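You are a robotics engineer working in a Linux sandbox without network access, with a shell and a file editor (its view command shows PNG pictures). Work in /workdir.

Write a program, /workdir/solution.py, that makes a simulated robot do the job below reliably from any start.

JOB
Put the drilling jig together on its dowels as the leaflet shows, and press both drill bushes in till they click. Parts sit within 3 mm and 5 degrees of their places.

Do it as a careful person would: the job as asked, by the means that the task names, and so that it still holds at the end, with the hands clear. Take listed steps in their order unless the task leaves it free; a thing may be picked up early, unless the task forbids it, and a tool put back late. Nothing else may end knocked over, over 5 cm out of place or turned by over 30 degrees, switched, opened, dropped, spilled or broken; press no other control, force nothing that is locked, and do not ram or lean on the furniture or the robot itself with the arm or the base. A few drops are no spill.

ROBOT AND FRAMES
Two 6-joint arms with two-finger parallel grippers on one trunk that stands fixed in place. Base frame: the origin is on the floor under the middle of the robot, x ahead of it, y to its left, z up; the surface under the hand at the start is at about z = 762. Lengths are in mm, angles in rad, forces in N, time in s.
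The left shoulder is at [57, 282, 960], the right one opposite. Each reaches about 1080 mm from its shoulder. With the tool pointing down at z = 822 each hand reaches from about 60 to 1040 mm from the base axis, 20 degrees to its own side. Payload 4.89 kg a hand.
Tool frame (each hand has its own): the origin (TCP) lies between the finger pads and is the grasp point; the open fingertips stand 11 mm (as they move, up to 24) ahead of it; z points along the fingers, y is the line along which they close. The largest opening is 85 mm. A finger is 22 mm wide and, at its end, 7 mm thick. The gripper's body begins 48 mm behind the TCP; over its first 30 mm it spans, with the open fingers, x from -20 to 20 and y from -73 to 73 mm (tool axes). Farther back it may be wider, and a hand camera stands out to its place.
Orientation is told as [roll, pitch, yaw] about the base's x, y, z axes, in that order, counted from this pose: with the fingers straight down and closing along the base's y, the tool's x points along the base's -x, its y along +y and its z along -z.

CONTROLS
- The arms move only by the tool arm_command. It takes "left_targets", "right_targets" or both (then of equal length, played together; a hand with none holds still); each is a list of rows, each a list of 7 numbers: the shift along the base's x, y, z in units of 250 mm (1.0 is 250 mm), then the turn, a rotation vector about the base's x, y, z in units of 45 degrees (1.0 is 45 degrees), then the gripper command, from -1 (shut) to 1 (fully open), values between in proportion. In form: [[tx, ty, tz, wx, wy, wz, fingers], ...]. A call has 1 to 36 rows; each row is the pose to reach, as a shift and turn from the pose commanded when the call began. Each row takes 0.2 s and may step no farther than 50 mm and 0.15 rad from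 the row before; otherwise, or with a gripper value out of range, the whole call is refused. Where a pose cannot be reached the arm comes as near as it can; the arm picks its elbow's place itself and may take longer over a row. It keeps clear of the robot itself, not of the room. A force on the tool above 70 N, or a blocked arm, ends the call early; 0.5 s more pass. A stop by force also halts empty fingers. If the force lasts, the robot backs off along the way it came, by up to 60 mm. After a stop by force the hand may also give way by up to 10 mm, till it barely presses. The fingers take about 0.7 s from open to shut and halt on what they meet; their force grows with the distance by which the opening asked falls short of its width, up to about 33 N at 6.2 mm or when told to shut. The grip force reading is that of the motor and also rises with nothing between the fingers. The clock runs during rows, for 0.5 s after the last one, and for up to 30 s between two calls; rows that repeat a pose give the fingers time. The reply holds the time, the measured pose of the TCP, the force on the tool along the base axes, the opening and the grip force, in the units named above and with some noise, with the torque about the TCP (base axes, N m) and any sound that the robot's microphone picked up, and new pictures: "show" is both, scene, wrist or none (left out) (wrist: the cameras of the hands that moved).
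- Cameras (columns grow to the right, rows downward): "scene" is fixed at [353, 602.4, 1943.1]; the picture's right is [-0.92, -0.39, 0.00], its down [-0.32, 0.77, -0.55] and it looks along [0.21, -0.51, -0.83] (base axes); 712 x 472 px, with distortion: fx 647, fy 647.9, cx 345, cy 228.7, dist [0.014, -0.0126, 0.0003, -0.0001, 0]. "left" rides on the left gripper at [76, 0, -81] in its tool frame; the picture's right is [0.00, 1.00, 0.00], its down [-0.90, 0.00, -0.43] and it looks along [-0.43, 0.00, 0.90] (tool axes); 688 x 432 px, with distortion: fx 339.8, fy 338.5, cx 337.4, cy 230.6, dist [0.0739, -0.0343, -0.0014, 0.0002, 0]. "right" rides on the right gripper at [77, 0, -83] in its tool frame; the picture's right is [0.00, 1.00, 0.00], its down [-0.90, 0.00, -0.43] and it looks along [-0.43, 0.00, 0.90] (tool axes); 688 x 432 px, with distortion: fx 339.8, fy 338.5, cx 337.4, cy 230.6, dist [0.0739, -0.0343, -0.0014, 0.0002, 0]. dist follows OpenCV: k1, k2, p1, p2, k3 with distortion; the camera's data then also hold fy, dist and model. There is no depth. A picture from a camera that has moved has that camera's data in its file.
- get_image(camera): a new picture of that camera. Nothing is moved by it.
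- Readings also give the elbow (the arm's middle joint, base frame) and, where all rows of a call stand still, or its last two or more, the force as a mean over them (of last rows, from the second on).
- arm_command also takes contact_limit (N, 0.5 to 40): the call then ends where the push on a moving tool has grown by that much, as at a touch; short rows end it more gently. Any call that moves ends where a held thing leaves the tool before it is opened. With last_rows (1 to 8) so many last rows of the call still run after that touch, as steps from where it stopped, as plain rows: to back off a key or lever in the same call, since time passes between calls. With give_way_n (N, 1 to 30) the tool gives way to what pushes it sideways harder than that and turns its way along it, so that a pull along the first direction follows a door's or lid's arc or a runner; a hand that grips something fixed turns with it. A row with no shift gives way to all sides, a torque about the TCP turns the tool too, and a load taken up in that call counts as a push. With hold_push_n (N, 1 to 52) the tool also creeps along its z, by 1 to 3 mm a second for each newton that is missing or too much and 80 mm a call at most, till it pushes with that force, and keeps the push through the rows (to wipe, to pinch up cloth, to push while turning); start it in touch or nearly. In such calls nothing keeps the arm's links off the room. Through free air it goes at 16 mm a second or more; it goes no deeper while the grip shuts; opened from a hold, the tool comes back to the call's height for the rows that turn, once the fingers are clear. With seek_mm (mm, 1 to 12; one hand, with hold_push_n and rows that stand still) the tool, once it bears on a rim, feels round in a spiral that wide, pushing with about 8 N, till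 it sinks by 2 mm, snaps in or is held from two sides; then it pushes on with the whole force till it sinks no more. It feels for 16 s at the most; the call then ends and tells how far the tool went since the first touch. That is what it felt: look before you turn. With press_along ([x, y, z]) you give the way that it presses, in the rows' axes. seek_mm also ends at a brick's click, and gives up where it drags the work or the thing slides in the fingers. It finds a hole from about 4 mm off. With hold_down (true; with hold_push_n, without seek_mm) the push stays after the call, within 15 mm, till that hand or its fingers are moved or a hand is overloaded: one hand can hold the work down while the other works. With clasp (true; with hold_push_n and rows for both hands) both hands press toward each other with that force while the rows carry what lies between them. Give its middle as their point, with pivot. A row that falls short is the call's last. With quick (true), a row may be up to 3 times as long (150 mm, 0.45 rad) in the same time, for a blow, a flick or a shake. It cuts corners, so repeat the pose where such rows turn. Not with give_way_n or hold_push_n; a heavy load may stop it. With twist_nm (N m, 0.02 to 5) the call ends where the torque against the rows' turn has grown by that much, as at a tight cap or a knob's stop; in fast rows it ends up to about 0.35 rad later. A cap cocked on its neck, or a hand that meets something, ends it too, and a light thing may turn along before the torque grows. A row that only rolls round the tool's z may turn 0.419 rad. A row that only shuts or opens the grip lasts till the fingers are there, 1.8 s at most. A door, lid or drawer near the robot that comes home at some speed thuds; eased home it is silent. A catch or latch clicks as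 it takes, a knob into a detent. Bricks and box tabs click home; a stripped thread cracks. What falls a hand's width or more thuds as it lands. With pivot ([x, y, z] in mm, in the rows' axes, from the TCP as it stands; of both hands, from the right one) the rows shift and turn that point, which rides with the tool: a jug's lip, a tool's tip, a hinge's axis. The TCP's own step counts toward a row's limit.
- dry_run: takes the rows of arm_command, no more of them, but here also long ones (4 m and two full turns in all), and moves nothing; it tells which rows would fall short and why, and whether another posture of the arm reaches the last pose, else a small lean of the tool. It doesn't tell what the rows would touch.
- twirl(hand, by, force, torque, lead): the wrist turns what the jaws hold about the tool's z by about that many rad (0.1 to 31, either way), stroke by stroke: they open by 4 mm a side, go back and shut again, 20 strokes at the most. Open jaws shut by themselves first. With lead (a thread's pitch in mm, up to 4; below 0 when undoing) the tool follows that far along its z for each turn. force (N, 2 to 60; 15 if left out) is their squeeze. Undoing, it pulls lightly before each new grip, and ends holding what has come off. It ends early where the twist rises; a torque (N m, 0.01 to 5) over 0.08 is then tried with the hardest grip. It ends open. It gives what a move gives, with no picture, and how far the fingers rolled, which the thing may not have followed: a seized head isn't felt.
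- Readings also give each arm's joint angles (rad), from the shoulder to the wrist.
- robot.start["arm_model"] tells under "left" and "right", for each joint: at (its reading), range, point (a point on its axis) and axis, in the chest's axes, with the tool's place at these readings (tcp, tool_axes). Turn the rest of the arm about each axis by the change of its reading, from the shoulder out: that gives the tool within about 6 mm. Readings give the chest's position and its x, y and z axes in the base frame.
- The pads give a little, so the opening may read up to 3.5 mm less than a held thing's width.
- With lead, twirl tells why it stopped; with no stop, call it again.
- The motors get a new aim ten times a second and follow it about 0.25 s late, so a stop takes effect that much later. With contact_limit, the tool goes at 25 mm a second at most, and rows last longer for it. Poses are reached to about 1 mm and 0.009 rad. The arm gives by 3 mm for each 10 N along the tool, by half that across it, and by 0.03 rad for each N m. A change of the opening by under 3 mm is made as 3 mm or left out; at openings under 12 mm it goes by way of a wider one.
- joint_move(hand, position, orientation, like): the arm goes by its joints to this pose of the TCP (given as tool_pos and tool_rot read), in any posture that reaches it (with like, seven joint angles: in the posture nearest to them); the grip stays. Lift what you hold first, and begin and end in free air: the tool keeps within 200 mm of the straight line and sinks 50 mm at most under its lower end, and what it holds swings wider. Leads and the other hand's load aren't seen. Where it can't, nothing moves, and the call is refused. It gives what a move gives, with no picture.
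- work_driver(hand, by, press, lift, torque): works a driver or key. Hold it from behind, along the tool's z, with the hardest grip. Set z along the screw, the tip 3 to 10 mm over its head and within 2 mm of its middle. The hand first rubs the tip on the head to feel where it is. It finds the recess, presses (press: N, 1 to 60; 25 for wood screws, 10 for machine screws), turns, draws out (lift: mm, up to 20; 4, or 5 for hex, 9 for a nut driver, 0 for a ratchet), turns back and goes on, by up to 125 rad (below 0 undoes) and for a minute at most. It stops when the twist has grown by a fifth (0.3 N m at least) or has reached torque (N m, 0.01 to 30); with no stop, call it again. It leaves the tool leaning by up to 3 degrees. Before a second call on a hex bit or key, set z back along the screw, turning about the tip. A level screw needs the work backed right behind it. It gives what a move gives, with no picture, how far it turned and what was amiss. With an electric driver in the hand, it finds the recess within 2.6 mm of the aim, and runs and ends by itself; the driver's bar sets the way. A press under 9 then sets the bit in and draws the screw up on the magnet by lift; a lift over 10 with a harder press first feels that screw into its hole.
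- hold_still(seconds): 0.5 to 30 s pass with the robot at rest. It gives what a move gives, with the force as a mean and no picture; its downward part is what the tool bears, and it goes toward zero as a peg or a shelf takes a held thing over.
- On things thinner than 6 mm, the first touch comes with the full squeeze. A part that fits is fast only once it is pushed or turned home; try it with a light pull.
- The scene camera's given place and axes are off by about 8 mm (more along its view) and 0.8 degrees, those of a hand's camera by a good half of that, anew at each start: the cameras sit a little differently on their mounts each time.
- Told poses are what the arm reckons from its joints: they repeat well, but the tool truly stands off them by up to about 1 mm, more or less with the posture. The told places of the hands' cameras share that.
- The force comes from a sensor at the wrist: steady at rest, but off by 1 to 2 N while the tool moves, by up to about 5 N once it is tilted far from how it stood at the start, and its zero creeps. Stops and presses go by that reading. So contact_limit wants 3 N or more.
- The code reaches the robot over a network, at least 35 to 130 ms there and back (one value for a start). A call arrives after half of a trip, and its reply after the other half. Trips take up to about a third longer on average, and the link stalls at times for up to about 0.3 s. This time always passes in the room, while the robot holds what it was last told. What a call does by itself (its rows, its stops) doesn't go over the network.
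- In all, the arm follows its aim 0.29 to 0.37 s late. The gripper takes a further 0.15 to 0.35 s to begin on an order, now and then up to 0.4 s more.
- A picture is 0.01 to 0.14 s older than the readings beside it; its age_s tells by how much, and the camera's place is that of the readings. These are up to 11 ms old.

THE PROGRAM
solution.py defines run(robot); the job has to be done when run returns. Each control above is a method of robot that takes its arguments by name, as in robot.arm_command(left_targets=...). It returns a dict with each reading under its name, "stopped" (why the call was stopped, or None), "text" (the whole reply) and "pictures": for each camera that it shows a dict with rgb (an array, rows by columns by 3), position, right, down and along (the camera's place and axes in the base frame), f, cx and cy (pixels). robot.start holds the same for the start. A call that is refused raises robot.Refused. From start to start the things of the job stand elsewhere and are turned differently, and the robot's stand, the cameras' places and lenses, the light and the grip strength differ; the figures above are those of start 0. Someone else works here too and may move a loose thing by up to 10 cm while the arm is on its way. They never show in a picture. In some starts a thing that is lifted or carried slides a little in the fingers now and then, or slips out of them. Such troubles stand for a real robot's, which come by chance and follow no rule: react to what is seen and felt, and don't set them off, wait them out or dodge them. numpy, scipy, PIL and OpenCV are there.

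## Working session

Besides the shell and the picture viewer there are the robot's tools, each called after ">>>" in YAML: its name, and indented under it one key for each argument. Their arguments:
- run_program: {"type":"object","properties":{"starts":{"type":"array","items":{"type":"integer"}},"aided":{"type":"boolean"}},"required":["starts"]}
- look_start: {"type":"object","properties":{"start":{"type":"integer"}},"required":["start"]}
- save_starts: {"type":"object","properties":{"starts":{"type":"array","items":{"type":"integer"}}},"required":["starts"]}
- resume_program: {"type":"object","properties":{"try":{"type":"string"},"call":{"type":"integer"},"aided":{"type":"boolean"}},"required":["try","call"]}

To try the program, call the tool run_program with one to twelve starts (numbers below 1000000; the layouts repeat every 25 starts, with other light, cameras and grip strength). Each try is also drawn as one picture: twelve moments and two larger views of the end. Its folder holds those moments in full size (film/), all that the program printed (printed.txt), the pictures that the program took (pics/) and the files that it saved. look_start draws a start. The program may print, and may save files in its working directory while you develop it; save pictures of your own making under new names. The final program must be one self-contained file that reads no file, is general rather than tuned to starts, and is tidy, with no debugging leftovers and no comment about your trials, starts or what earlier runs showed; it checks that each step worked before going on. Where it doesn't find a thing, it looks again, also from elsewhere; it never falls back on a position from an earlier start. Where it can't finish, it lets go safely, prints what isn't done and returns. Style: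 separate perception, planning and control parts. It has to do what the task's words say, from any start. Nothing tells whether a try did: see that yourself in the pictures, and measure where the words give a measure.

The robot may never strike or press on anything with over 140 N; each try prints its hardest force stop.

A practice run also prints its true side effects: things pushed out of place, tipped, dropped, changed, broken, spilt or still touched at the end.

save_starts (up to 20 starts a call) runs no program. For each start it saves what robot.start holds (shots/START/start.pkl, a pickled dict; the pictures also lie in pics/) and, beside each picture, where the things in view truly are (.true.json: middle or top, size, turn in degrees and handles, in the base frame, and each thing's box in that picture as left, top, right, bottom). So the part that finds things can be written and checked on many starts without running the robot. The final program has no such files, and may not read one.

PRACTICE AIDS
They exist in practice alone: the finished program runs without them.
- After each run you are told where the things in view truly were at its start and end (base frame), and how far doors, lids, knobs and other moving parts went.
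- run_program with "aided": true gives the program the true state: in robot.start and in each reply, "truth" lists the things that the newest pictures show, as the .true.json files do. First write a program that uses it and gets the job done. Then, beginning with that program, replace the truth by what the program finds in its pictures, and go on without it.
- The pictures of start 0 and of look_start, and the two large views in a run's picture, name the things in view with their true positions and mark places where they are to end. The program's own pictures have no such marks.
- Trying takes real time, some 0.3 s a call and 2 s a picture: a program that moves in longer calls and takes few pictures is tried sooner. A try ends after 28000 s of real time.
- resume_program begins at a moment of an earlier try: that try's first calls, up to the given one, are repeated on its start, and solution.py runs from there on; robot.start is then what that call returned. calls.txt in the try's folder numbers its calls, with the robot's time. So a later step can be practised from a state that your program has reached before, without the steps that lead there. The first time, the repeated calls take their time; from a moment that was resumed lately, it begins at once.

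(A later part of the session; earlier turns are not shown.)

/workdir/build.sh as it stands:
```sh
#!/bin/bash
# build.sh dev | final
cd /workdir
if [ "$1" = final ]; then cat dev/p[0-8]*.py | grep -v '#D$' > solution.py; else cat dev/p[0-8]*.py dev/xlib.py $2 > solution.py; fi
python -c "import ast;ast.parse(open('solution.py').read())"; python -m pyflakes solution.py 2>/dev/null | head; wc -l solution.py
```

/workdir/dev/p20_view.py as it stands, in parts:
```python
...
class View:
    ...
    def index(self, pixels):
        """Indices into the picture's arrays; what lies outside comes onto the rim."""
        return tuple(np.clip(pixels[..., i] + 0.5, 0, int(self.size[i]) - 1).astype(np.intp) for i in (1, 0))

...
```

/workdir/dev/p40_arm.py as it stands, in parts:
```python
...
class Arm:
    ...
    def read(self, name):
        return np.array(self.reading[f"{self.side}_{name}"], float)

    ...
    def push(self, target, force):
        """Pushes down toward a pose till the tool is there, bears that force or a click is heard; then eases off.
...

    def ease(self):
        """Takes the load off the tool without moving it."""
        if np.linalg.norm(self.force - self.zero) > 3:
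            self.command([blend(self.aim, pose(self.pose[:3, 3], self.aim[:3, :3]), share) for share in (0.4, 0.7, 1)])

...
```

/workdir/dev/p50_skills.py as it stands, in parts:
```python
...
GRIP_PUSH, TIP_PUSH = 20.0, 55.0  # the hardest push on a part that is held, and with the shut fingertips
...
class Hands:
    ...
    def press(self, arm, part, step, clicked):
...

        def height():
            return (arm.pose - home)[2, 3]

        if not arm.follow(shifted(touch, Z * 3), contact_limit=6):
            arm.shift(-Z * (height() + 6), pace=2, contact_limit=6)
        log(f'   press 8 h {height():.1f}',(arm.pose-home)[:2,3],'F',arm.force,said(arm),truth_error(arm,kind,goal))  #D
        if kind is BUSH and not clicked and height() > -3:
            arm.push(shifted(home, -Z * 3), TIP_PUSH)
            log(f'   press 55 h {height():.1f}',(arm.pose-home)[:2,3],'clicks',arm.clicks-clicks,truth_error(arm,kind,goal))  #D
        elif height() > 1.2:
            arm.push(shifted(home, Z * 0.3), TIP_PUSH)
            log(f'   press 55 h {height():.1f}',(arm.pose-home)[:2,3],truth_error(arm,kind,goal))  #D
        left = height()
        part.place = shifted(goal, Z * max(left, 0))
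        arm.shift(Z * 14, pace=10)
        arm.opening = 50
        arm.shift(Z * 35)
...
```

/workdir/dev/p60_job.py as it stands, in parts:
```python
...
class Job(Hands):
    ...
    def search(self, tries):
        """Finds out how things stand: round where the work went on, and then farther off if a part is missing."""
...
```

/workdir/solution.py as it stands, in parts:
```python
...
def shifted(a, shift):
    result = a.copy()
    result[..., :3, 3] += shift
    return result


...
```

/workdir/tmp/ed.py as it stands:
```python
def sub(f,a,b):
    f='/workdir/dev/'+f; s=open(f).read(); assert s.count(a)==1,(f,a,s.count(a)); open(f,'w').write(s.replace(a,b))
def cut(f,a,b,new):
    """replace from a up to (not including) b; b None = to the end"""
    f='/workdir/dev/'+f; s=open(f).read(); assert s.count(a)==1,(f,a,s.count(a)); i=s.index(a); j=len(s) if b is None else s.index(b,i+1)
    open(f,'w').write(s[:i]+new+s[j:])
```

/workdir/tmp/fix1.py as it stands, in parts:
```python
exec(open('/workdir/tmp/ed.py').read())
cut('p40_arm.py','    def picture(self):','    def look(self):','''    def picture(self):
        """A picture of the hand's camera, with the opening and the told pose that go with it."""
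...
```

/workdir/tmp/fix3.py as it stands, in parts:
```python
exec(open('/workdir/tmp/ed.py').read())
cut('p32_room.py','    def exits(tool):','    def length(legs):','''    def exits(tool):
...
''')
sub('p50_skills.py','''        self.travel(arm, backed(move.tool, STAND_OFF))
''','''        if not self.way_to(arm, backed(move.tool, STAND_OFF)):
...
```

>>> run_program:
  starts: [611200,622302,633404,644505,655606,666707,677808,688909,699911,710014]

```text
start 611200: the program ran to its end; ended at 791 s after 390 calls; force stops 0; side effects: none; picture: runs/034_start611200/film.png
truly, at the start (base frame, mm): backing pad middle [588.0, -177.0, 781.0], turned 20.0 degrees; backing pad middle [697.0, -350.0, 784.0], turned 142.0 degrees; long dowel middle [660.0, 210.0, 804.0], turned -90.0 degrees; long dowel middle [660.0, 168.0, 804.0], turned -90.0 degrees; long dowel middle [660.0, 126.0, 804.0], turned -90.0 degrees; long dowel middle [715.0, 210.0, 804.0], turned -90.0 degrees; long dowel middle [715.0, 168.0, 804.0], turned -90.0 degrees; long dowel middle [715.0, 126.0, 804.0], turned -90.0 degrees; long fence middle [865.0, -50.0, 789.0], turned -90.0 degrees; short guide middle [796.0, 228.0, 789.0], turned 119.0 degrees; end stop middle [813.0, -70.0, 789.0], turned -90.0 degrees; bush bridge middle [858.0, -295.0, 780.0], turned 0.0 degrees; drill bush middle [695.0, -282.0, 784.0], turned 81.0 degrees; drill bush middle [790.0, -408.0, 772.0], turned 2.0 degrees; jig base middle [715.0, -70.0, 786.0], turned -90.0 degrees; drilling jig board middle [750.0, -70.0, 778.0], turned -90.0 degrees
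truly, at the end (base frame, mm): backing pad middle [715.0, 0.0, 800.0], turned -90.0 degrees; backing pad middle [715.0, -156.0, 800.0], turned -90.0 degrees; long dowel middle [682.0, 54.0, 812.0], turned -121.0 degrees; long dowel middle [682.0, 0.0, 812.0], turned -26.0 degrees; long dowel middle [748.0, -161.0, 812.0], turned -146.0 degrees; long dowel middle [682.0, -60.0, 812.0], turned -121.0 degrees; long dowel middle [747.0, 53.0, 812.0], turned -60.0 degrees; long dowel middle [747.0, -1.0, 812.0], turned -33.0 degrees; long fence middle [747.0, -81.0, 813.0], turned -90.0 degrees; short guide middle [683.0, -30.0, 813.0], turned 90.0 degrees; end stop middle [715.0, 54.0, 813.0], turned 180.0 degrees; bush bridge middle [715.0, -2.0, 834.0], turned 89.0 degrees; drill bush middle [715.0, 14.0, 840.0], turned 102.0 degrees; drill bush middle [714.0, -18.0, 840.0], turned 83.0 degrees
truly, parts that move: extraction switch turns from 0 (shut) to 90 (open) degrees: 0 at the start, 0 to 0 on the way, 0 at the end; drill power switch turns from 0 (shut) to 90 (open) degrees: 0 at the start, 0 to 0 on the way, 0 at the end
The jig is put together.

start 622302: the program ran to its end; ended at 829 s after 444 calls; force stops 0; side effects: none; picture: runs/034_start622302/film.png
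truly, at the start (base frame, mm): backing pad middle [912.0, -99.0, 784.0], turned -101.0 degrees; backing pad middle [686.0, -245.0, 778.0], turned 89.0 degrees; long dowel middle [760.0, 310.0, 804.0], turned -90.0 degrees; long dowel middle [760.0, 268.0, 804.0], turned -90.0 degrees; long dowel middle [760.0, 226.0, 804.0], turned -90.0 degrees; long dowel middle [815.0, 310.0, 804.0], turned -90.0 degrees; long dowel middle [815.0, 268.0, 804.0], turned -90.0 degrees; long dowel middle [815.0, 226.0, 804.0], turned -90.0 degrees; long fence middle [965.0, 50.0, 789.0], turned -90.0 degrees; short guide middle [945.0, 330.0, 789.0], turned -74.0 degrees; end stop middle [860.0, -191.0, 789.0], turned 36.0 degrees; bush bridge middle [982.0, -246.0, 780.0], turned 125.0 degrees; drill bush middle [776.0, -178.0, 784.0], turned 144.0 degrees; drill bush middle [714.0, -49.0, 784.0], turned 36.0 degrees; jig base middle [815.0, 30.0, 786.0], turned -90.0 degrees
truly, at the end (base frame, mm): backing pad middle [815.0, 99.0, 800.0], turned -90.0 degrees; backing pad middle [815.0, -55.0, 800.0], turned 90.0 degrees; long dowel middle [849.0, 154.0, 812.0], turned -165.0 degrees; long dowel middle [783.0, 39.0, 812.0], turned -105.0 degrees; long dowel middle [848.0, 99.0, 812.0], turned -30.0 degrees; long dowel middle [783.0, 99.0, 812.0], turned -149.0 degrees; long dowel middle [784.0, 154.0, 812.0], turned -103.0 degrees; long dowel middle [848.0, -61.0, 813.0], turned -90.0 degrees; long fence middle [848.0, 19.0, 813.0], turned -90.0 degrees; short guide middle [783.0, 69.0, 813.0], turned 91.0 degrees; end stop middle [816.0, 154.0, 813.0], turned 0.0 degrees; bush bridge middle [816.0, 99.0, 834.0], turned 90.0 degrees; drill bush middle [816.0, 83.0, 840.0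], turned -156.0 degrees; drill bush middle [816.0, 115.0, 840.0], turned 51.0 degrees
truly, parts that move: extraction switch turns from 0 (shut) to 90 (open) degrees: 0 at the start, 0 to 0 on the way, 0 at the end
Step 1: the backing pad isn't where it was.
The jig is put together.

start 633404: the program ran to its end; ended at 883 s after 454 calls; force stops 0; side effects: none; picture: runs/034_start633404/film.png
truly, at the start (base frame, mm): backing pad middle [722.0, -173.0, 784.0], turned 103.0 degrees; backing pad middle [778.0, -215.0, 784.0], turned -90.0 degrees; long dowel middle [660.0, 310.0, 804.0], turned -90.0 degrees; long dowel middle [660.0, 268.0, 804.0], turned -90.0 degrees; long dowel middle [660.0, 226.0, 804.0], turned -90.0 degrees; long dowel middle [715.0, 310.0, 804.0], turned -90.0 degrees; long dowel middle [715.0, 268.0, 804.0], turned -90.0 degrees; long dowel middle [715.0, 226.0, 804.0], turned -90.0 degrees; long fence middle [865.0, 50.0, 789.0], turned -90.0 degrees; short guide middle [878.0, 279.0, 789.0], turned -169.0 degrees; end stop middle [776.0, -316.0, 775.0], turned 176.0 degrees; bush bridge middle [846.0, -131.0, 780.0], turned 92.0 degrees; drill bush middle [858.0, -277.0, 784.0], turned 118.0 degrees; drill bush middle [801.0, -58.0, 784.0], turned 64.0 degrees; drill bit middle [850.0, 481.0, 826.0], turned -90.0 degrees; drill bit middle [850.0, 533.0, 826.0], turned -90.0 degrees
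truly, at the end (base frame, mm): backing pad middle [715.0, 99.0, 800.0], turned 90.0 degrees; backing pad middle [715.0, -55.0, 800.0], turned -90.0 degrees; long dowel middle [683.0, 154.0, 812.0], turned -105.0 degrees; long dowel middle [683.0, 100.0, 812.0], turned -33.0 degrees; long dowel middle [683.0, 40.0, 812.0], turned -42.0 degrees; long dowel middle [748.0, 154.0, 812.0], turned -123.0 degrees; long dowel middle [748.0, 100.0, 812.0], turned -33.0 degrees; long dowel middle [748.0, -60.0, 812.0], turned -30.0 degrees; long fence middle [748.0, 20.0, 813.0], turned -90.0 degrees; short guide middle [683.0, 69.0, 813.0], turned 90.0 degrees; end stop middle [715.0, 154.0, 813.0], turned -180.0 degrees; bush bridge middle [714.0, 101.0, 834.0], turned 90.0 degrees; drill bush middle [715.0, 85.0, 840.0], turned 177.0 degrees; drill bush middle [714.0, 117.0, 840.0], turned 56.0 degrees
truly, parts that move: extraction switch turns from 0 (shut) to 90 (open) degrees: 0 at the start, 0 to 0 on the way, 0 at the end; drill power switch turns from 0 (shut) to 90 (open) degrees: 0 at the start, 0 to 0 on the way, 0 at the end
Step 2: the backing pad slipped out of the fingers.
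Step 11: the end stop isn't where it was.
Step 11: the end stop slipped out of the fingers.
Step 11: the end stop slipped out of the fingers.
The jig is put together.

start 644505: the program ran to its end; ended at 980 s after 516 calls; force stops 0; side effects: none; picture: runs/034_start644505/film.png
truly, at the start (base frame, mm): backing pad middle [747.0, -352.0, 784.0], turned -23.0 degrees; backing pad middle [845.0, -375.0, 784.0], turned -95.0 degrees; long dowel middle [710.0, 210.0, 804.0], turned -90.0 degrees; long dowel middle [710.0, 168.0, 804.0], turned -90.0 degrees; long dowel middle [710.0, 126.0, 804.0], turned -90.0 degrees; long dowel middle [765.0, 210.0, 804.0], turned -90.0 degrees; long dowel middle [765.0, 168.0, 804.0], turned -90.0 degrees; long dowel middle [765.0, 126.0, 804.0], turned -90.0 degrees; long fence middle [915.0, -50.0, 789.0], turned -90.0 degrees; short guide middle [854.0, 228.0, 789.0], turned -132.0 degrees; end stop middle [863.0, -70.0, 789.0], turned -90.0 degrees; bush bridge middle [855.0, -273.0, 780.0], turned 180.0 degrees; drill bush middle [903.0, -396.0, 772.0], turned 1.0 degrees; drill bush middle [655.0, -229.0, 784.0], turned 110.0 degrees; jig base middle [765.0, -70.0, 786.0], turned -90.0 degrees; drill bit middle [900.0, 381.0, 826.0], turned -90.0 degrees
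truly, at the end (base frame, mm): backing pad middle [766.0, -1.0, 800.0], turned 90.0 degrees; backing pad middle [765.0, -155.0, 800.0], turned -90.0 degrees; long dowel middle [733.0, 54.0, 812.0], turned -120.0 degrees; long dowel middle [733.0, 0.0, 812.0], turned -24.0 degrees; long dowel middle [798.0, -161.0, 812.0], turned -124.0 degrees; long dowel middle [798.0, 54.0, 812.0], turned -89.0 degrees; long dowel middle [798.0, 0.0, 812.0], turned -32.0 degrees; long dowel middle [733.0, -60.0, 812.0], turned -105.0 degrees; long fence middle [798.0, -80.0, 813.0], turned -90.0 degrees; short guide middle [733.0, -30.0, 813.0], turned 91.0 degrees; end stop middle [766.0, 54.0, 813.0], turned -180.0 degrees; bush bridge middle [766.0, 0.0, 834.0], turned 91.0 degrees; drill bush middle [766.0, -16.0, 840.0], turned 60.0 degrees; drill bush middle [766.0, 16.0, 840.0], turned 124.0 degrees
truly, parts that move: extraction switch turns from 0 (shut) to 90 (open) degrees: 0 at the start, 0 to 0 on the way, 0 at the end
Step 7: the dowel slipped out of the fingers.
Step 11: the fingers didn't close on the end stop as they should.
Step 11: the end stop slipped out of the fingers.
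Step 13: the drill bush slipped out of the fingers.
Step 14: the drill bush slipped out of the fingers.
The jig is put together.

start 655606: the program ran to its end; ended at 751 s after 404 calls; force stops 0; side effects: none; picture: runs/034_start655606/film.png
truly, at the start (base frame, mm): backing pad middle [710.0, -315.0, 784.0], turned -90.0 degrees; backing pad middle [863.0, -210.0, 784.0], turned 172.0 degrees; long dowel middle [660.0, 210.0, 804.0], turned -90.0 degrees; long dowel middle [660.0, 168.0, 804.0], turned -90.0 degrees; long dowel middle [660.0, 126.0, 804.0], turned -90.0 degrees; long dowel middle [715.0, 210.0, 804.0], turned -90.0 degrees; long dowel middle [715.0, 168.0, 804.0], turned -90.0 degrees; long dowel middle [715.0, 126.0, 804.0], turned -90.0 degrees; long fence middle [864.0, -23.0, 789.0], turned -91.0 degrees; short guide middle [835.0, 163.0, 789.0], turned 149.0 degrees; end stop middle [585.0, -215.0, 785.0], turned 119.0 degrees; bush bridge middle [903.0, -379.0, 780.0], turned 160.0 degrees; drill bush middle [788.0, -371.0, 784.0], turned 106.0 degrees; drill bush middle [827.0, -315.0, 784.0], turned -71.0 degrees; drill bit middle [850.0, 381.0, 826.0], turned -90.0 degrees; drill bit middle [850.0, 433.0, 826.0], turned -90.0 degrees
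truly, at the end (base frame, mm): backing pad middle [715.0, -155.0, 800.0], turned -90.0 degrees; backing pad middle [715.0, 0.0, 800.0], turned -90.0 degrees; long dowel middle [683.0, 54.0, 812.0], turned -105.0 degrees; long dowel middle [682.0, 0.0, 812.0], turned -32.0 degrees; long dowel middle [747.0, -160.0, 812.0], turned -150.0 degrees; long dowel middle [683.0, -60.0, 812.0], turned -121.0 degrees; long dowel middle [748.0, 54.0, 812.0], turned -45.0 degrees; long dowel middle [748.0, 0.0, 812.0], turned -30.0 degrees; long fence middle [747.0, -80.0, 813.0], turned -90.0 degrees; short guide middle [683.0, -30.0, 813.0], turned 91.0 degrees; end stop middle [715.0, 53.0, 813.0], turned 180.0 degrees; bush bridge middle [716.0, 0.0, 834.0], turned 90.0 degrees; drill bush middle [716.0, 16.0, 840.0], turned 137.0 degrees; drill bush middle [716.0, -16.0, 840.0], turned -12.0 degrees
truly, parts that move: extraction switch turns from 0 (shut) to 90 (open) degrees: 0 at the start, 0 to 0 on the way, 0 at the end; drill power switch turns from 0 (shut) to 90 (open) degrees: 0 at the start, 0 to 0 on the way, 0 at the end
Step 12: the bush bridge doesn't sit in the fingers as it should.
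The jig is put together.

start 666707: the program ran to its end; ended at 690 s after 385 calls; force stops 0; side effects: none; picture: runs/034_start666707/film.png
truly, at the start (base frame, mm): backing pad middle [763.0, -287.0, 784.0], turned 11.0 degrees; backing pad middle [786.0, -213.0, 784.0], turned -117.0 degrees; long dowel middle [710.0, 260.0, 804.0], turned -90.0 degrees; long dowel middle [710.0, 218.0, 804.0], turned -90.0 degrees; long dowel middle [710.0, 176.0, 804.0], turned -90.0 degrees; long dowel middle [765.0, 260.0, 804.0], turned -90.0 degrees; long dowel middle [765.0, 218.0, 804.0], turned -90.0 degrees; long dowel middle [765.0, 176.0, 804.0], turned -90.0 degrees; long fence middle [915.0, 0.0, 789.0], turned -90.0 degrees; short guide middle [828.0, 260.0, 789.0], turned 82.0 degrees; end stop middle [863.0, -20.0, 789.0], turned -90.0 degrees; bush bridge middle [908.0, -245.0, 780.0], turned 0.0 degrees; drill bush middle [638.0, -25.0, 772.0], turned 100.0 degrees; drill bush middle [854.0, -135.0, 784.0], turned 162.0 degrees; drill bit middle [900.0, 431.0, 826.0], turned -90.0 degrees; jig base middle [765.0, -20.0, 786.0], turned -90.0 degrees
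truly, at the end (base frame, mm): backing pad middle [766.0, -106.0, 800.0], turned 90.0 degrees; backing pad middle [766.0, 49.0, 800.0], turned -90.0 degrees; long dowel middle [733.0, 104.0, 812.0], turned -105.0 degrees; long dowel middle [733.0, 50.0, 812.0], turned -30.0 degrees; long dowel middle [798.0, -111.0, 812.0], turned -147.0 degrees; long dowel middle [733.0, -10.0, 812.0], turned -123.0 degrees; long dowel middle [798.0, 103.0, 812.0], turned -45.0 degrees; long dowel middle [798.0, 49.0, 812.0], turned -34.0 degrees; long fence middle [798.0, -31.0, 813.0], turned -90.0 degrees; short guide middle [733.0, 19.0, 813.0], turned -89.0 degrees; end stop middle [765.0, 103.0, 813.0], turned 180.0 degrees; bush bridge middle [766.0, 50.0, 834.0], turned -91.0 degrees; drill bush middle [766.0, 34.0, 840.0], turned -175.0 degrees; drill bush middle [766.0, 66.0, 840.0], turned 173.0 degrees
truly, parts that move: extraction switch turns from 0 (shut) to 90 (open) degrees: 0 at the start, 0 to 0 on the way, 0 at the end
The jig is put together.

start 677808: the program ran to its end; ended at 715 s after 380 calls; force stops 0; side effects: none; picture: runs/034_start677808/film.png
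truly, at the start (base frame, mm): backing pad middle [860.0, -189.0, 784.0], turned 163.0 degrees; backing pad middle [846.0, -126.0, 784.0], turned 180.0 degrees; long dowel middle [660.0, 260.0, 804.0], turned -90.0 degrees; long dowel middle [660.0, 218.0, 804.0], turned -90.0 degrees; long dowel middle [660.0, 176.0, 804.0], turned -90.0 degrees; long dowel middle [715.0, 260.0, 804.0], turned -90.0 degrees; long dowel middle [715.0, 218.0, 804.0], turned -90.0 degrees; long dowel middle [715.0, 176.0, 804.0], turned -90.0 degrees; long fence middle [863.0, 64.0, 789.0], turned -90.0 degrees; short guide middle [813.0, 250.0, 789.0], turned -170.0 degrees; end stop middle [608.0, -148.0, 789.0], turned -100.0 degrees; bush bridge middle [879.0, -295.0, 780.0], turned 75.0 degrees; drill bush middle [587.0, 3.0, 772.0], turned 52.0 degrees; drill bush middle [796.0, -243.0, 784.0], turned -71.0 degrees; jig base middle [715.0, -20.0, 786.0], turned -90.0 degrees; drilling jig board middle [750.0, -20.0, 778.0], turned -90.0 degrees
truly, at the end (base frame, mm): backing pad middle [715.0, -106.0, 800.0], turned -90.0 degrees; backing pad middle [715.0, 49.0, 800.0], turned -89.0 degrees; long dowel middle [683.0, 104.0, 812.0], turned -105.0 degrees; long dowel middle [683.0, 49.0, 812.0], turned -31.0 degrees; long dowel middle [748.0, -111.0, 812.0], turned -150.0 degrees; long dowel middle [683.0, -11.0, 812.0], turned -121.0 degrees; long dowel middle [748.0, 103.0, 812.0], turned -46.0 degrees; long dowel middle [748.0, 49.0, 812.0], turned -30.0 degrees; long fence middle [747.0, -31.0, 813.0], turned -90.0 degrees; short guide middle [683.0, 19.0, 813.0], turned 91.0 degrees; end stop middle [715.0, 103.0, 813.0], turned 0.0 degrees; bush bridge middle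 [716.0, 49.0, 834.0], turned 90.0 degrees; drill bush middle [716.0, 33.0, 840.0], turned -33.0 degrees; drill bush middle [716.0, 65.0, 840.0], turned -41.0 degrees
truly, parts that move: extraction switch turns from 0 (shut) to 90 (open) degrees: 0 at the start, 0 to 0 on the way, 0 at the end
The jig is put together.

start 688909: the program ran to its end; ended at 697 s after 381 calls; force stops 0; side effects: none; picture: runs/034_start688909/film.png
truly, at the start (base frame, mm): backing pad middle [826.0, -236.0, 784.0], turned -161.0 degrees; backing pad middle [823.0, -322.0, 784.0], turned -137.0 degrees; long dowel middle [710.0, 260.0, 804.0], turned -90.0 degrees; long dowel middle [710.0, 218.0, 804.0], turned -90.0 degrees; long dowel middle [710.0, 176.0, 804.0], turned -90.0 degrees; long dowel middle [765.0, 260.0, 804.0], turned -90.0 degrees; long dowel middle [765.0, 218.0, 804.0], turned -90.0 degrees; long dowel middle [765.0, 176.0, 804.0], turned -90.0 degrees; long fence middle [915.0, 0.0, 789.0], turned -90.0 degrees; short guide middle [868.0, 249.0, 789.0], turned 2.0 degrees; end stop middle [857.0, 118.0, 789.0], turned -83.0 degrees; bush bridge middle [909.0, -192.0, 780.0], turned -170.0 degrees; drill bush middle [662.0, -198.0, 784.0], turned 96.0 degrees; drill bush middle [656.0, -78.0, 784.0], turned 47.0 degrees; jig base middle [765.0, -20.0, 786.0], turned -90.0 degrees; drill bit middle [900.0, 431.0, 826.0], turned -90.0 degrees
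truly, at the end (base frame, mm): backing pad middle [766.0, 50.0, 800.0], turned -90.0 degrees; backing pad middle [765.0, -105.0, 800.0], turned -90.0 degrees; long dowel middle [733.0, 104.0, 812.0], turned -90.0 degrees; long dowel middle [733.0, 50.0, 812.0], turned -31.0 degrees; long dowel middle [798.0, -110.0, 812.0], turned -150.0 degrees; long dowel middle [733.0, -10.0, 812.0], turned -121.0 degrees; long dowel middle [798.0, 104.0, 812.0], turned -45.0 degrees; long dowel middle [798.0, 50.0, 812.0], turned -31.0 degrees; long fence middle [798.0, -30.0, 813.0], turned -90.0 degrees; short guide middle [734.0, 19.0, 813.0], turned -90.0 degrees; end stop middle [766.0, 104.0, 813.0], turned 0.0 degrees; bush bridge middle [765.0, 51.0, 834.0], turned -90.0 degrees; drill bush middle [765.0, 35.0, 840.0], turned 156.0 degrees; drill bush middle [765.0, 67.0, 840.0], turned 58.0 degrees
truly, parts that move: extraction switch turns from 0 (shut) to 90 (open) degrees: 0 at the start, 0 to 0 on the way, 0 at the end
The jig is put together.

start 699911: the program ran to its end; ended at 733 s after 385 calls; force stops 0; side effects: none; picture: runs/034_start699911/film.png
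truly, at the start (base frame, mm): backing pad middle [703.0, -222.0, 784.0], turned 21.0 degrees; backing pad middle [762.0, -322.0, 784.0], turned -84.0 degrees; long dowel middle [660.0, 260.0, 804.0], turned -90.0 degrees; long dowel middle [660.0, 218.0, 804.0], turned -90.0 degrees; long dowel middle [660.0, 176.0, 804.0], turned -90.0 degrees; long dowel middle [715.0, 260.0, 804.0], turned -90.0 degrees; long dowel middle [715.0, 218.0, 804.0], turned -90.0 degrees; long dowel middle [715.0, 176.0, 804.0], turned -90.0 degrees; long fence middle [865.0, 0.0, 789.0], turned -90.0 degrees; short guide middle [852.0, 282.0, 789.0], turned 155.0 degrees; end stop middle [590.0, -102.0, 787.0], turned 5.0 degrees; bush bridge middle [835.0, -171.0, 780.0], turned -95.0 degrees; drill bush middle [591.0, -25.0, 773.0], turned 86.0 degrees; drill bush middle [615.0, -201.0, 784.0], turned 67.0 degrees; jig base middle [715.0, -20.0, 786.0], turned -90.0 degrees; drill bit middle [850.0, 431.0, 826.0], turned -90.0 degrees
truly, at the end (base frame, mm): backing pad middle [716.0, 50.0, 800.0], turned 90.0 degrees; backing pad middle [716.0, -105.0, 800.0], turned -90.0 degrees; long dowel middle [683.0, 104.0, 813.0], turned -105.0 degrees; long dowel middle [683.0, 50.0, 812.0], turned -33.0 degrees; long dowel middle [748.0, -110.0, 812.0], turned -150.0 degrees; long dowel middle [683.0, -10.0, 812.0], turned -123.0 degrees; long dowel middle [748.0, 104.0, 812.0], turned -45.0 degrees; long dowel middle [748.0, 50.0, 812.0], turned -33.0 degrees; long fence middle [748.0, -30.0, 813.0], turned -90.0 degrees; short guide middle [684.0, 20.0, 813.0], turned 90.0 degrees; end stop middle [716.0, 104.0, 813.0], turned 0.0 degrees; bush bridge middle [716.0, 51.0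, 834.0], turned -90.0 degrees; drill bush middle [716.0, 67.0, 840.0], turned 94.0 degrees; drill bush middle [716.0, 35.0, 840.0], turned 171.0 degrees
truly, parts that move: extraction switch turns from 0 (shut) to 90 (open) degrees: 0 at the start, 0 to 0 on the way, 0 at the end
The jig is put together.

start 710014: the program ran to its end; ended at 790 s after 433 calls; force stops 0; side effects: none; picture: runs/034_start710014/film.png
truly, at the start (base frame, mm): backing pad middle [742.0, -288.0, 782.0], turned 82.0 degrees; backing pad middle [659.0, -111.0, 784.0], turned -180.0 degrees; long dowel middle [710.0, 310.0, 804.0], turned -90.0 degrees; long dowel middle [710.0, 268.0, 804.0], turned -90.0 degrees; long dowel middle [710.0, 226.0, 804.0], turned -90.0 degrees; long dowel middle [765.0, 310.0, 804.0], turned -90.0 degrees; long dowel middle [765.0, 268.0, 804.0], turned -90.0 degrees; long dowel middle [765.0, 226.0, 804.0], turned -90.0 degrees; long fence middle [915.0, 50.0, 789.0], turned -90.0 degrees; short guide middle [854.0, 285.0, 789.0], turned 11.0 degrees; end stop middle [870.0, 3.0, 789.0], turned -85.0 degrees; bush bridge middle [895.0, -235.0, 780.0], turned -42.0 degrees; drill bush middle [668.0, 45.0, 784.0], turned -35.0 degrees; drill bush middle [658.0, -185.0, 784.0], turned 163.0 degrees; jig base middle [765.0, 30.0, 786.0], turned -90.0 degrees; drill bit middle [900.0, 481.0, 826.0], turned -90.0 degrees
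truly, at the end (base frame, mm): backing pad middle [766.0, 99.0, 800.0], turned -90.0 degrees; backing pad middle [765.0, -56.0, 800.0], turned -90.0 degrees; long dowel middle [733.0, 153.0, 812.0], turned -90.0 degrees; long dowel middle [734.0, 99.0, 813.0], turned -88.0 degrees; long dowel middle [733.0, 39.0, 812.0], turned -45.0 degrees; long dowel middle [799.0, 99.0, 812.0], turned -147.0 degrees; long dowel middle [798.0, 153.0, 812.0], turned -90.0 degrees; long dowel middle [798.0, -61.0, 812.0], turned -33.0 degrees; long fence middle [798.0, 18.0, 813.0], turned -91.0 degrees; short guide middle [733.0, 69.0, 813.0], turned -91.0 degrees; end stop middle [766.0, 153.0, 813.0], turned 180.0 degrees; bush bridge middle [767.0, 99.0, 834.0], turned -90.0 degrees; drill bush middle [767.0, 115.0, 840.0], turned -35.0 degrees; drill bush middle [767.0, 83.0, 840.0], turned 103.0 degrees
truly, parts that move: extraction switch turns from 0 (shut) to 90 (open) degrees: 0 at the start, 0 to 0 on the way, 0 at the end; drill power switch turns from 0 (shut) to 90 (open) degrees: 0 at the start, 0 to 0 on the way, 0 at the end
The jig is put together.
```

```bash
cd /workdir; ls runs/034_start644505 runs/034_start644505/film; grep -h "   final " runs/0{28,29,33}_*/log.txt | python -c "
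import sys,re,numpy as np,collections
D=collections.defaultdict(list)
for l in sys.stdin:
    st=int(l.split()[1]); v=np.array(re.findall(r'-?\d+\.\d',l[l.index('['):]),float); D[st].append(np.linalg.norm(v))
for st in sorted(D): print(st,len(D[st]),'med %.1f max %.1f'%(np.median(D[st]),max(D[st])))
"; cat tmp/last.py; python tmp/last.py 034_start644505
```

```text
runs/034_start644505:
calls.txt
film
film.png
pics
printed.txt
solution.py

runs/034_start644505/film:
00_0s.png
01_36s.png
02_86s.png
03_112s.png
04_165s.png
05_232s.png
06_326s.png
07_450s.png
08_623s.png
09_731s.png
10_855s.png
11_980s.png
0 24 med 0.5 max 0.7
1 24 med 0.8 max 1.2
2 24 med 0.2 max 0.5
3 24 med 0.1 max 0.3
4 24 med 0.3 max 0.9
5 24 med 0.2 max 1.0
6 24 med 0.2 max 0.4
7 24 med 0.3 max 0.8
8 24 med 0.6 max 1.0
9 24 med 0.6 max 0.9
10 24 med 0.6 max 1.2
11 24 med 0.5 max 0.8
12 24 med 0.6 max 1.2
13 24 med 0.7 max 1.0
# last.py RUN_start ... : the last wrist picture(s) of each try
import sys,glob,cv2,numpy as np
ims=[]
for r in sys.argv[1:]:
    P=sorted(p for p in glob.glob(f'/workdir/runs/{r}/pics/*') if p.endswith(('.png','.jpg')))
    im=cv2.imread(P[-2]); im=(255*(im/255.)**.75).astype(np.uint8)[::-1,::-1].copy(); cv2.putText(im,r,(8,22),0,.7,(255,255,255),2); ims.append(im)
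n=min(len(ims),3)
while len(ims)%n: ims.append(ims[0]*0)
cv2.imwrite('/workdir/tmp/a.png',np.vstack([np.hstack(ims[i:i+n]) for i in range(0,len(ims),n)]))
```

View /workdir/tmp/a.png

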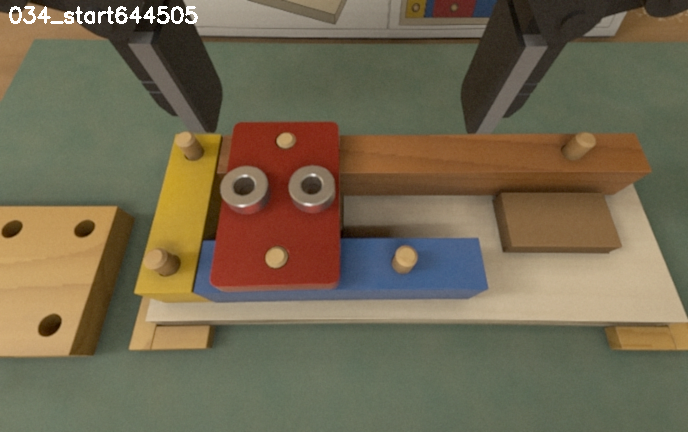

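```bash
cd /workdir; python - <<'E'
import glob,re,collections
C=collections.Counter(); odd=[]
for f in sorted(glob.glob('runs/0[23][0-9]_*/log.txt')):
    if not re.search(r'runs/0(23|26|28|29|31|33)',f): continue
    T=open(f).read()
    for m in re.finditer(r'STEP (1[23]) try \d+(.*?)(?=STEP|END)',T,re.S):
        b=m.group(2)
        if 'press 8' not in b: continue
        p8=re.search(r'press 8 h (\S+)',b).group(1)
        k=re.search(r'press 55 h (\S+) \[.*?\] clicks (\d)',b)
        if k:
            C['pressed clicks '+k.group(2)]+=1
            F=[float(x) for x in re.findall(r'push \[.*?\] \[.*? +(-?[\d.]+)\]',b[b.index('press 8'):])]
            if k.group(2)=='0' or max(F)>38: odd.append((f,p8,k.group(1),k.group(2),max(F)))
        else: C['clicked at insertion']+=1; odd.append((f,'ins',p8)) if float(p8)>0.9 else 0
print(C); print(*odd,sep='\n')
E
grep -h "heard" -r runs/033_start500003/ --include=*.txt | head -5
```

```text
Counter({'pressed clicks 1': 65, 'clicked at insertion': 15})
```

```bash
cd /workdir; cat > tmp/strip.py <<'E'
import sys,glob,cv2,numpy as np
r=sys.argv[1]; a,b=int(sys.argv[2]),int(sys.argv[3])
P=sorted(p for p in glob.glob(f'/workdir/runs/{r}/pics/*.png'))
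ims=[]
for p in P[a:b]:
    im=cv2.imread(p); im=(255*(im/255.)**.75).astype(np.uint8)[::-1,::-1].copy(); im=cv2.resize(im,(258,162),interpolation=cv2.INTER_AREA); cv2.putText(im,p.split('/')[-1][:-4],(4,14),0,.45,(255,255,255),1); ims.append(im)
n=6
while len(ims)%n: ims.append(ims[0]*0)
cv2.imwrite('/workdir/tmp/a.png',np.vstack([np.hstack(ims[i:i+n]) for i in range(0,len(ims),n)])); print(len(P))
E
python tmp/strip.py 034_start633404 -62 -14
```

```text
101
```

View /workdir/tmp/a.png

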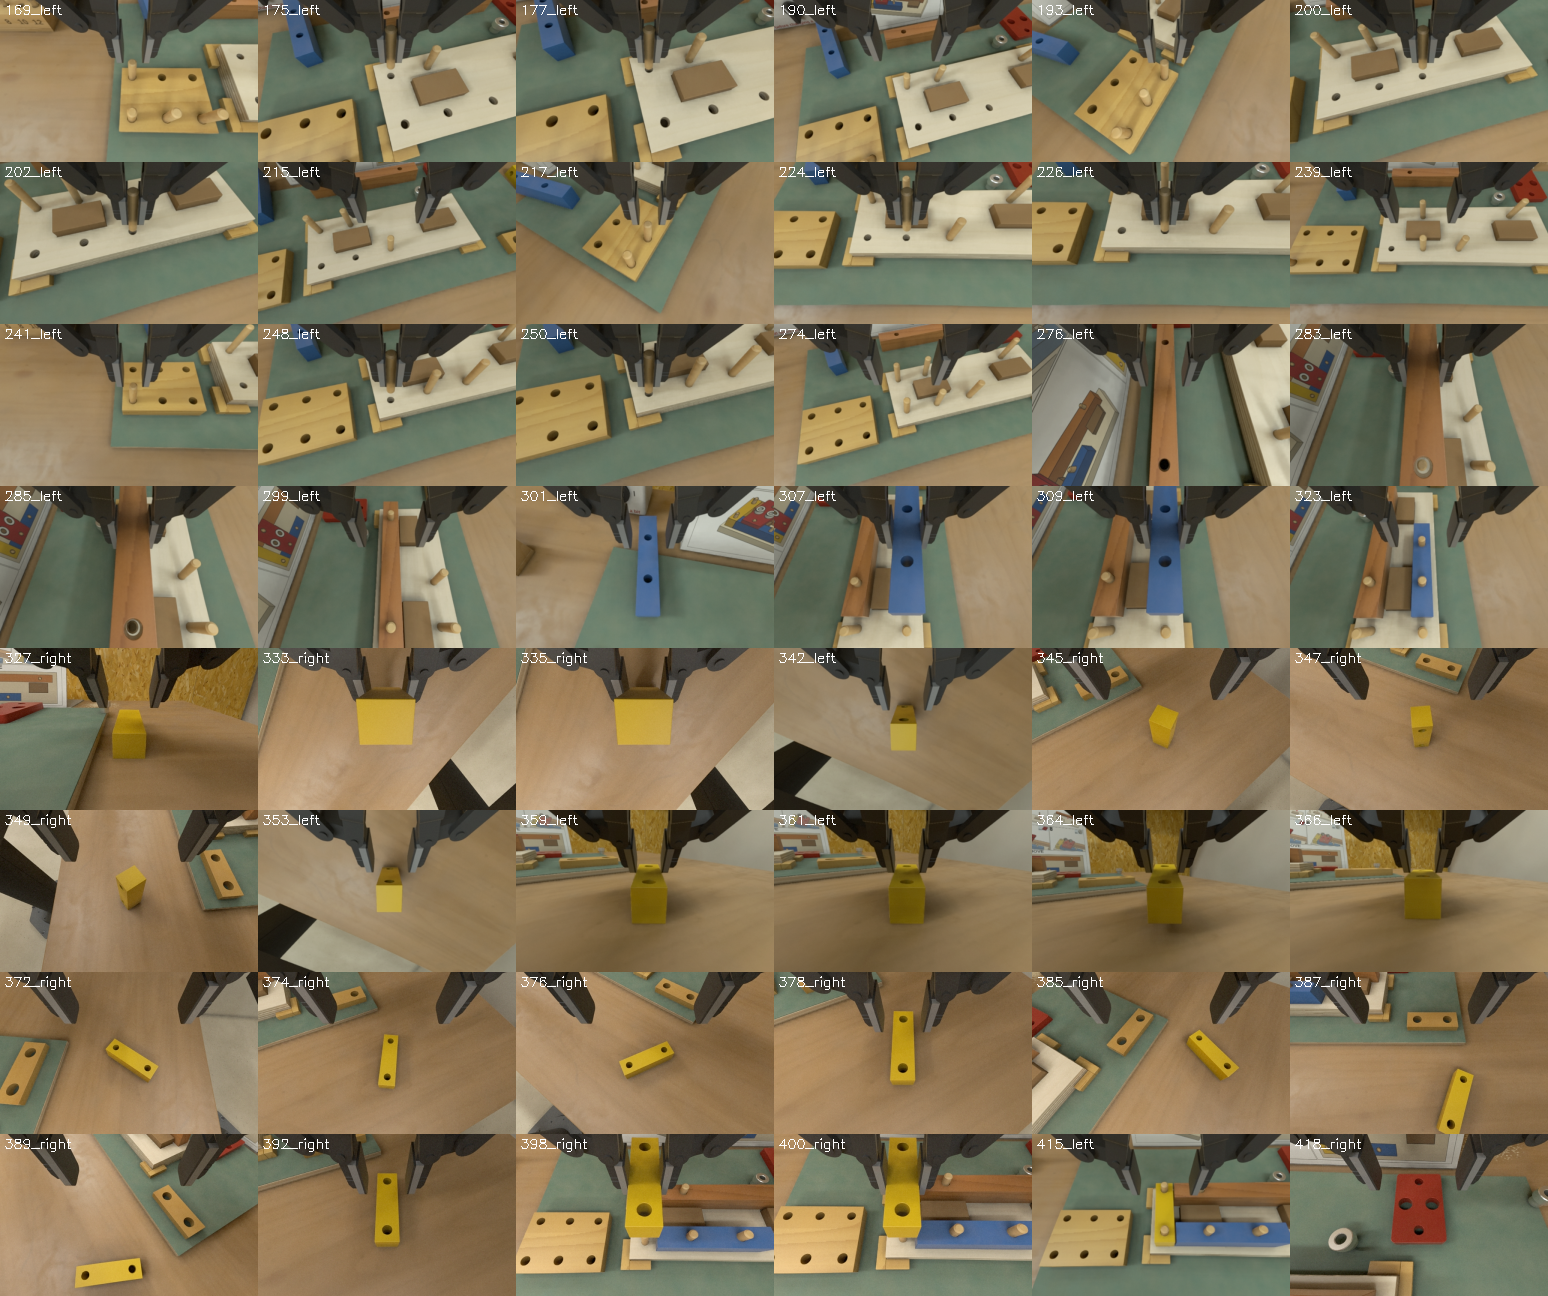

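```bash
cd /workdir; cat > tmp/e.py <<'E'
exec(open('/workdir/tmp/ed.py').read())
sub('p50_skills.py','''            arm.push(shifted(home, -Z * 3), TIP_PUSH)
''','''            if not arm.push_till_click(shifted(home, -Z * 3), TIP_PUSH):
                print(f"Step {step + 1}: no click was heard as the {kind.name} was pressed.")
''')
sub('p40_arm.py','''    def ease(self):''','''    def push_till_click(self, target, force):
        """Pushes till a click is heard, three times at most; tells whether one was."""
        clicks = self.clicks
        for _ in range(3):
            self.push(target, force)
            if self.clicks > clicks:
                return True
        return False

    def ease(self):''')
E
python tmp/e.py; ./build.sh final; awk 'length>120' solution.py; diff tmp/final_v2.py solution.py; cp solution.py tmp/final_v3.py; cp -r dev dev_bak8; md5sum solution.py
```

```text
2352 solution.py
1759a1760,1768
>     def push_till_click(self, target, force):
>         """Pushes till a click is heard, three times at most; tells whether one was."""
>         clicks = self.clicks
>         for _ in range(3):
>             self.push(target, force)
>             if self.clicks > clicks:
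>                 return True
>         return False
> 
2068c2077,2078
<             arm.push(shifted(home, -Z * 3), TIP_PUSH)
---
>             if not arm.push_till_click(shifted(home, -Z * 3), TIP_PUSH):
>                 print(f"Step {step + 1}: no click was heard as the {kind.name} was pressed.")
a82388226fe2a3e0293a8189b340f546  solution.py
```

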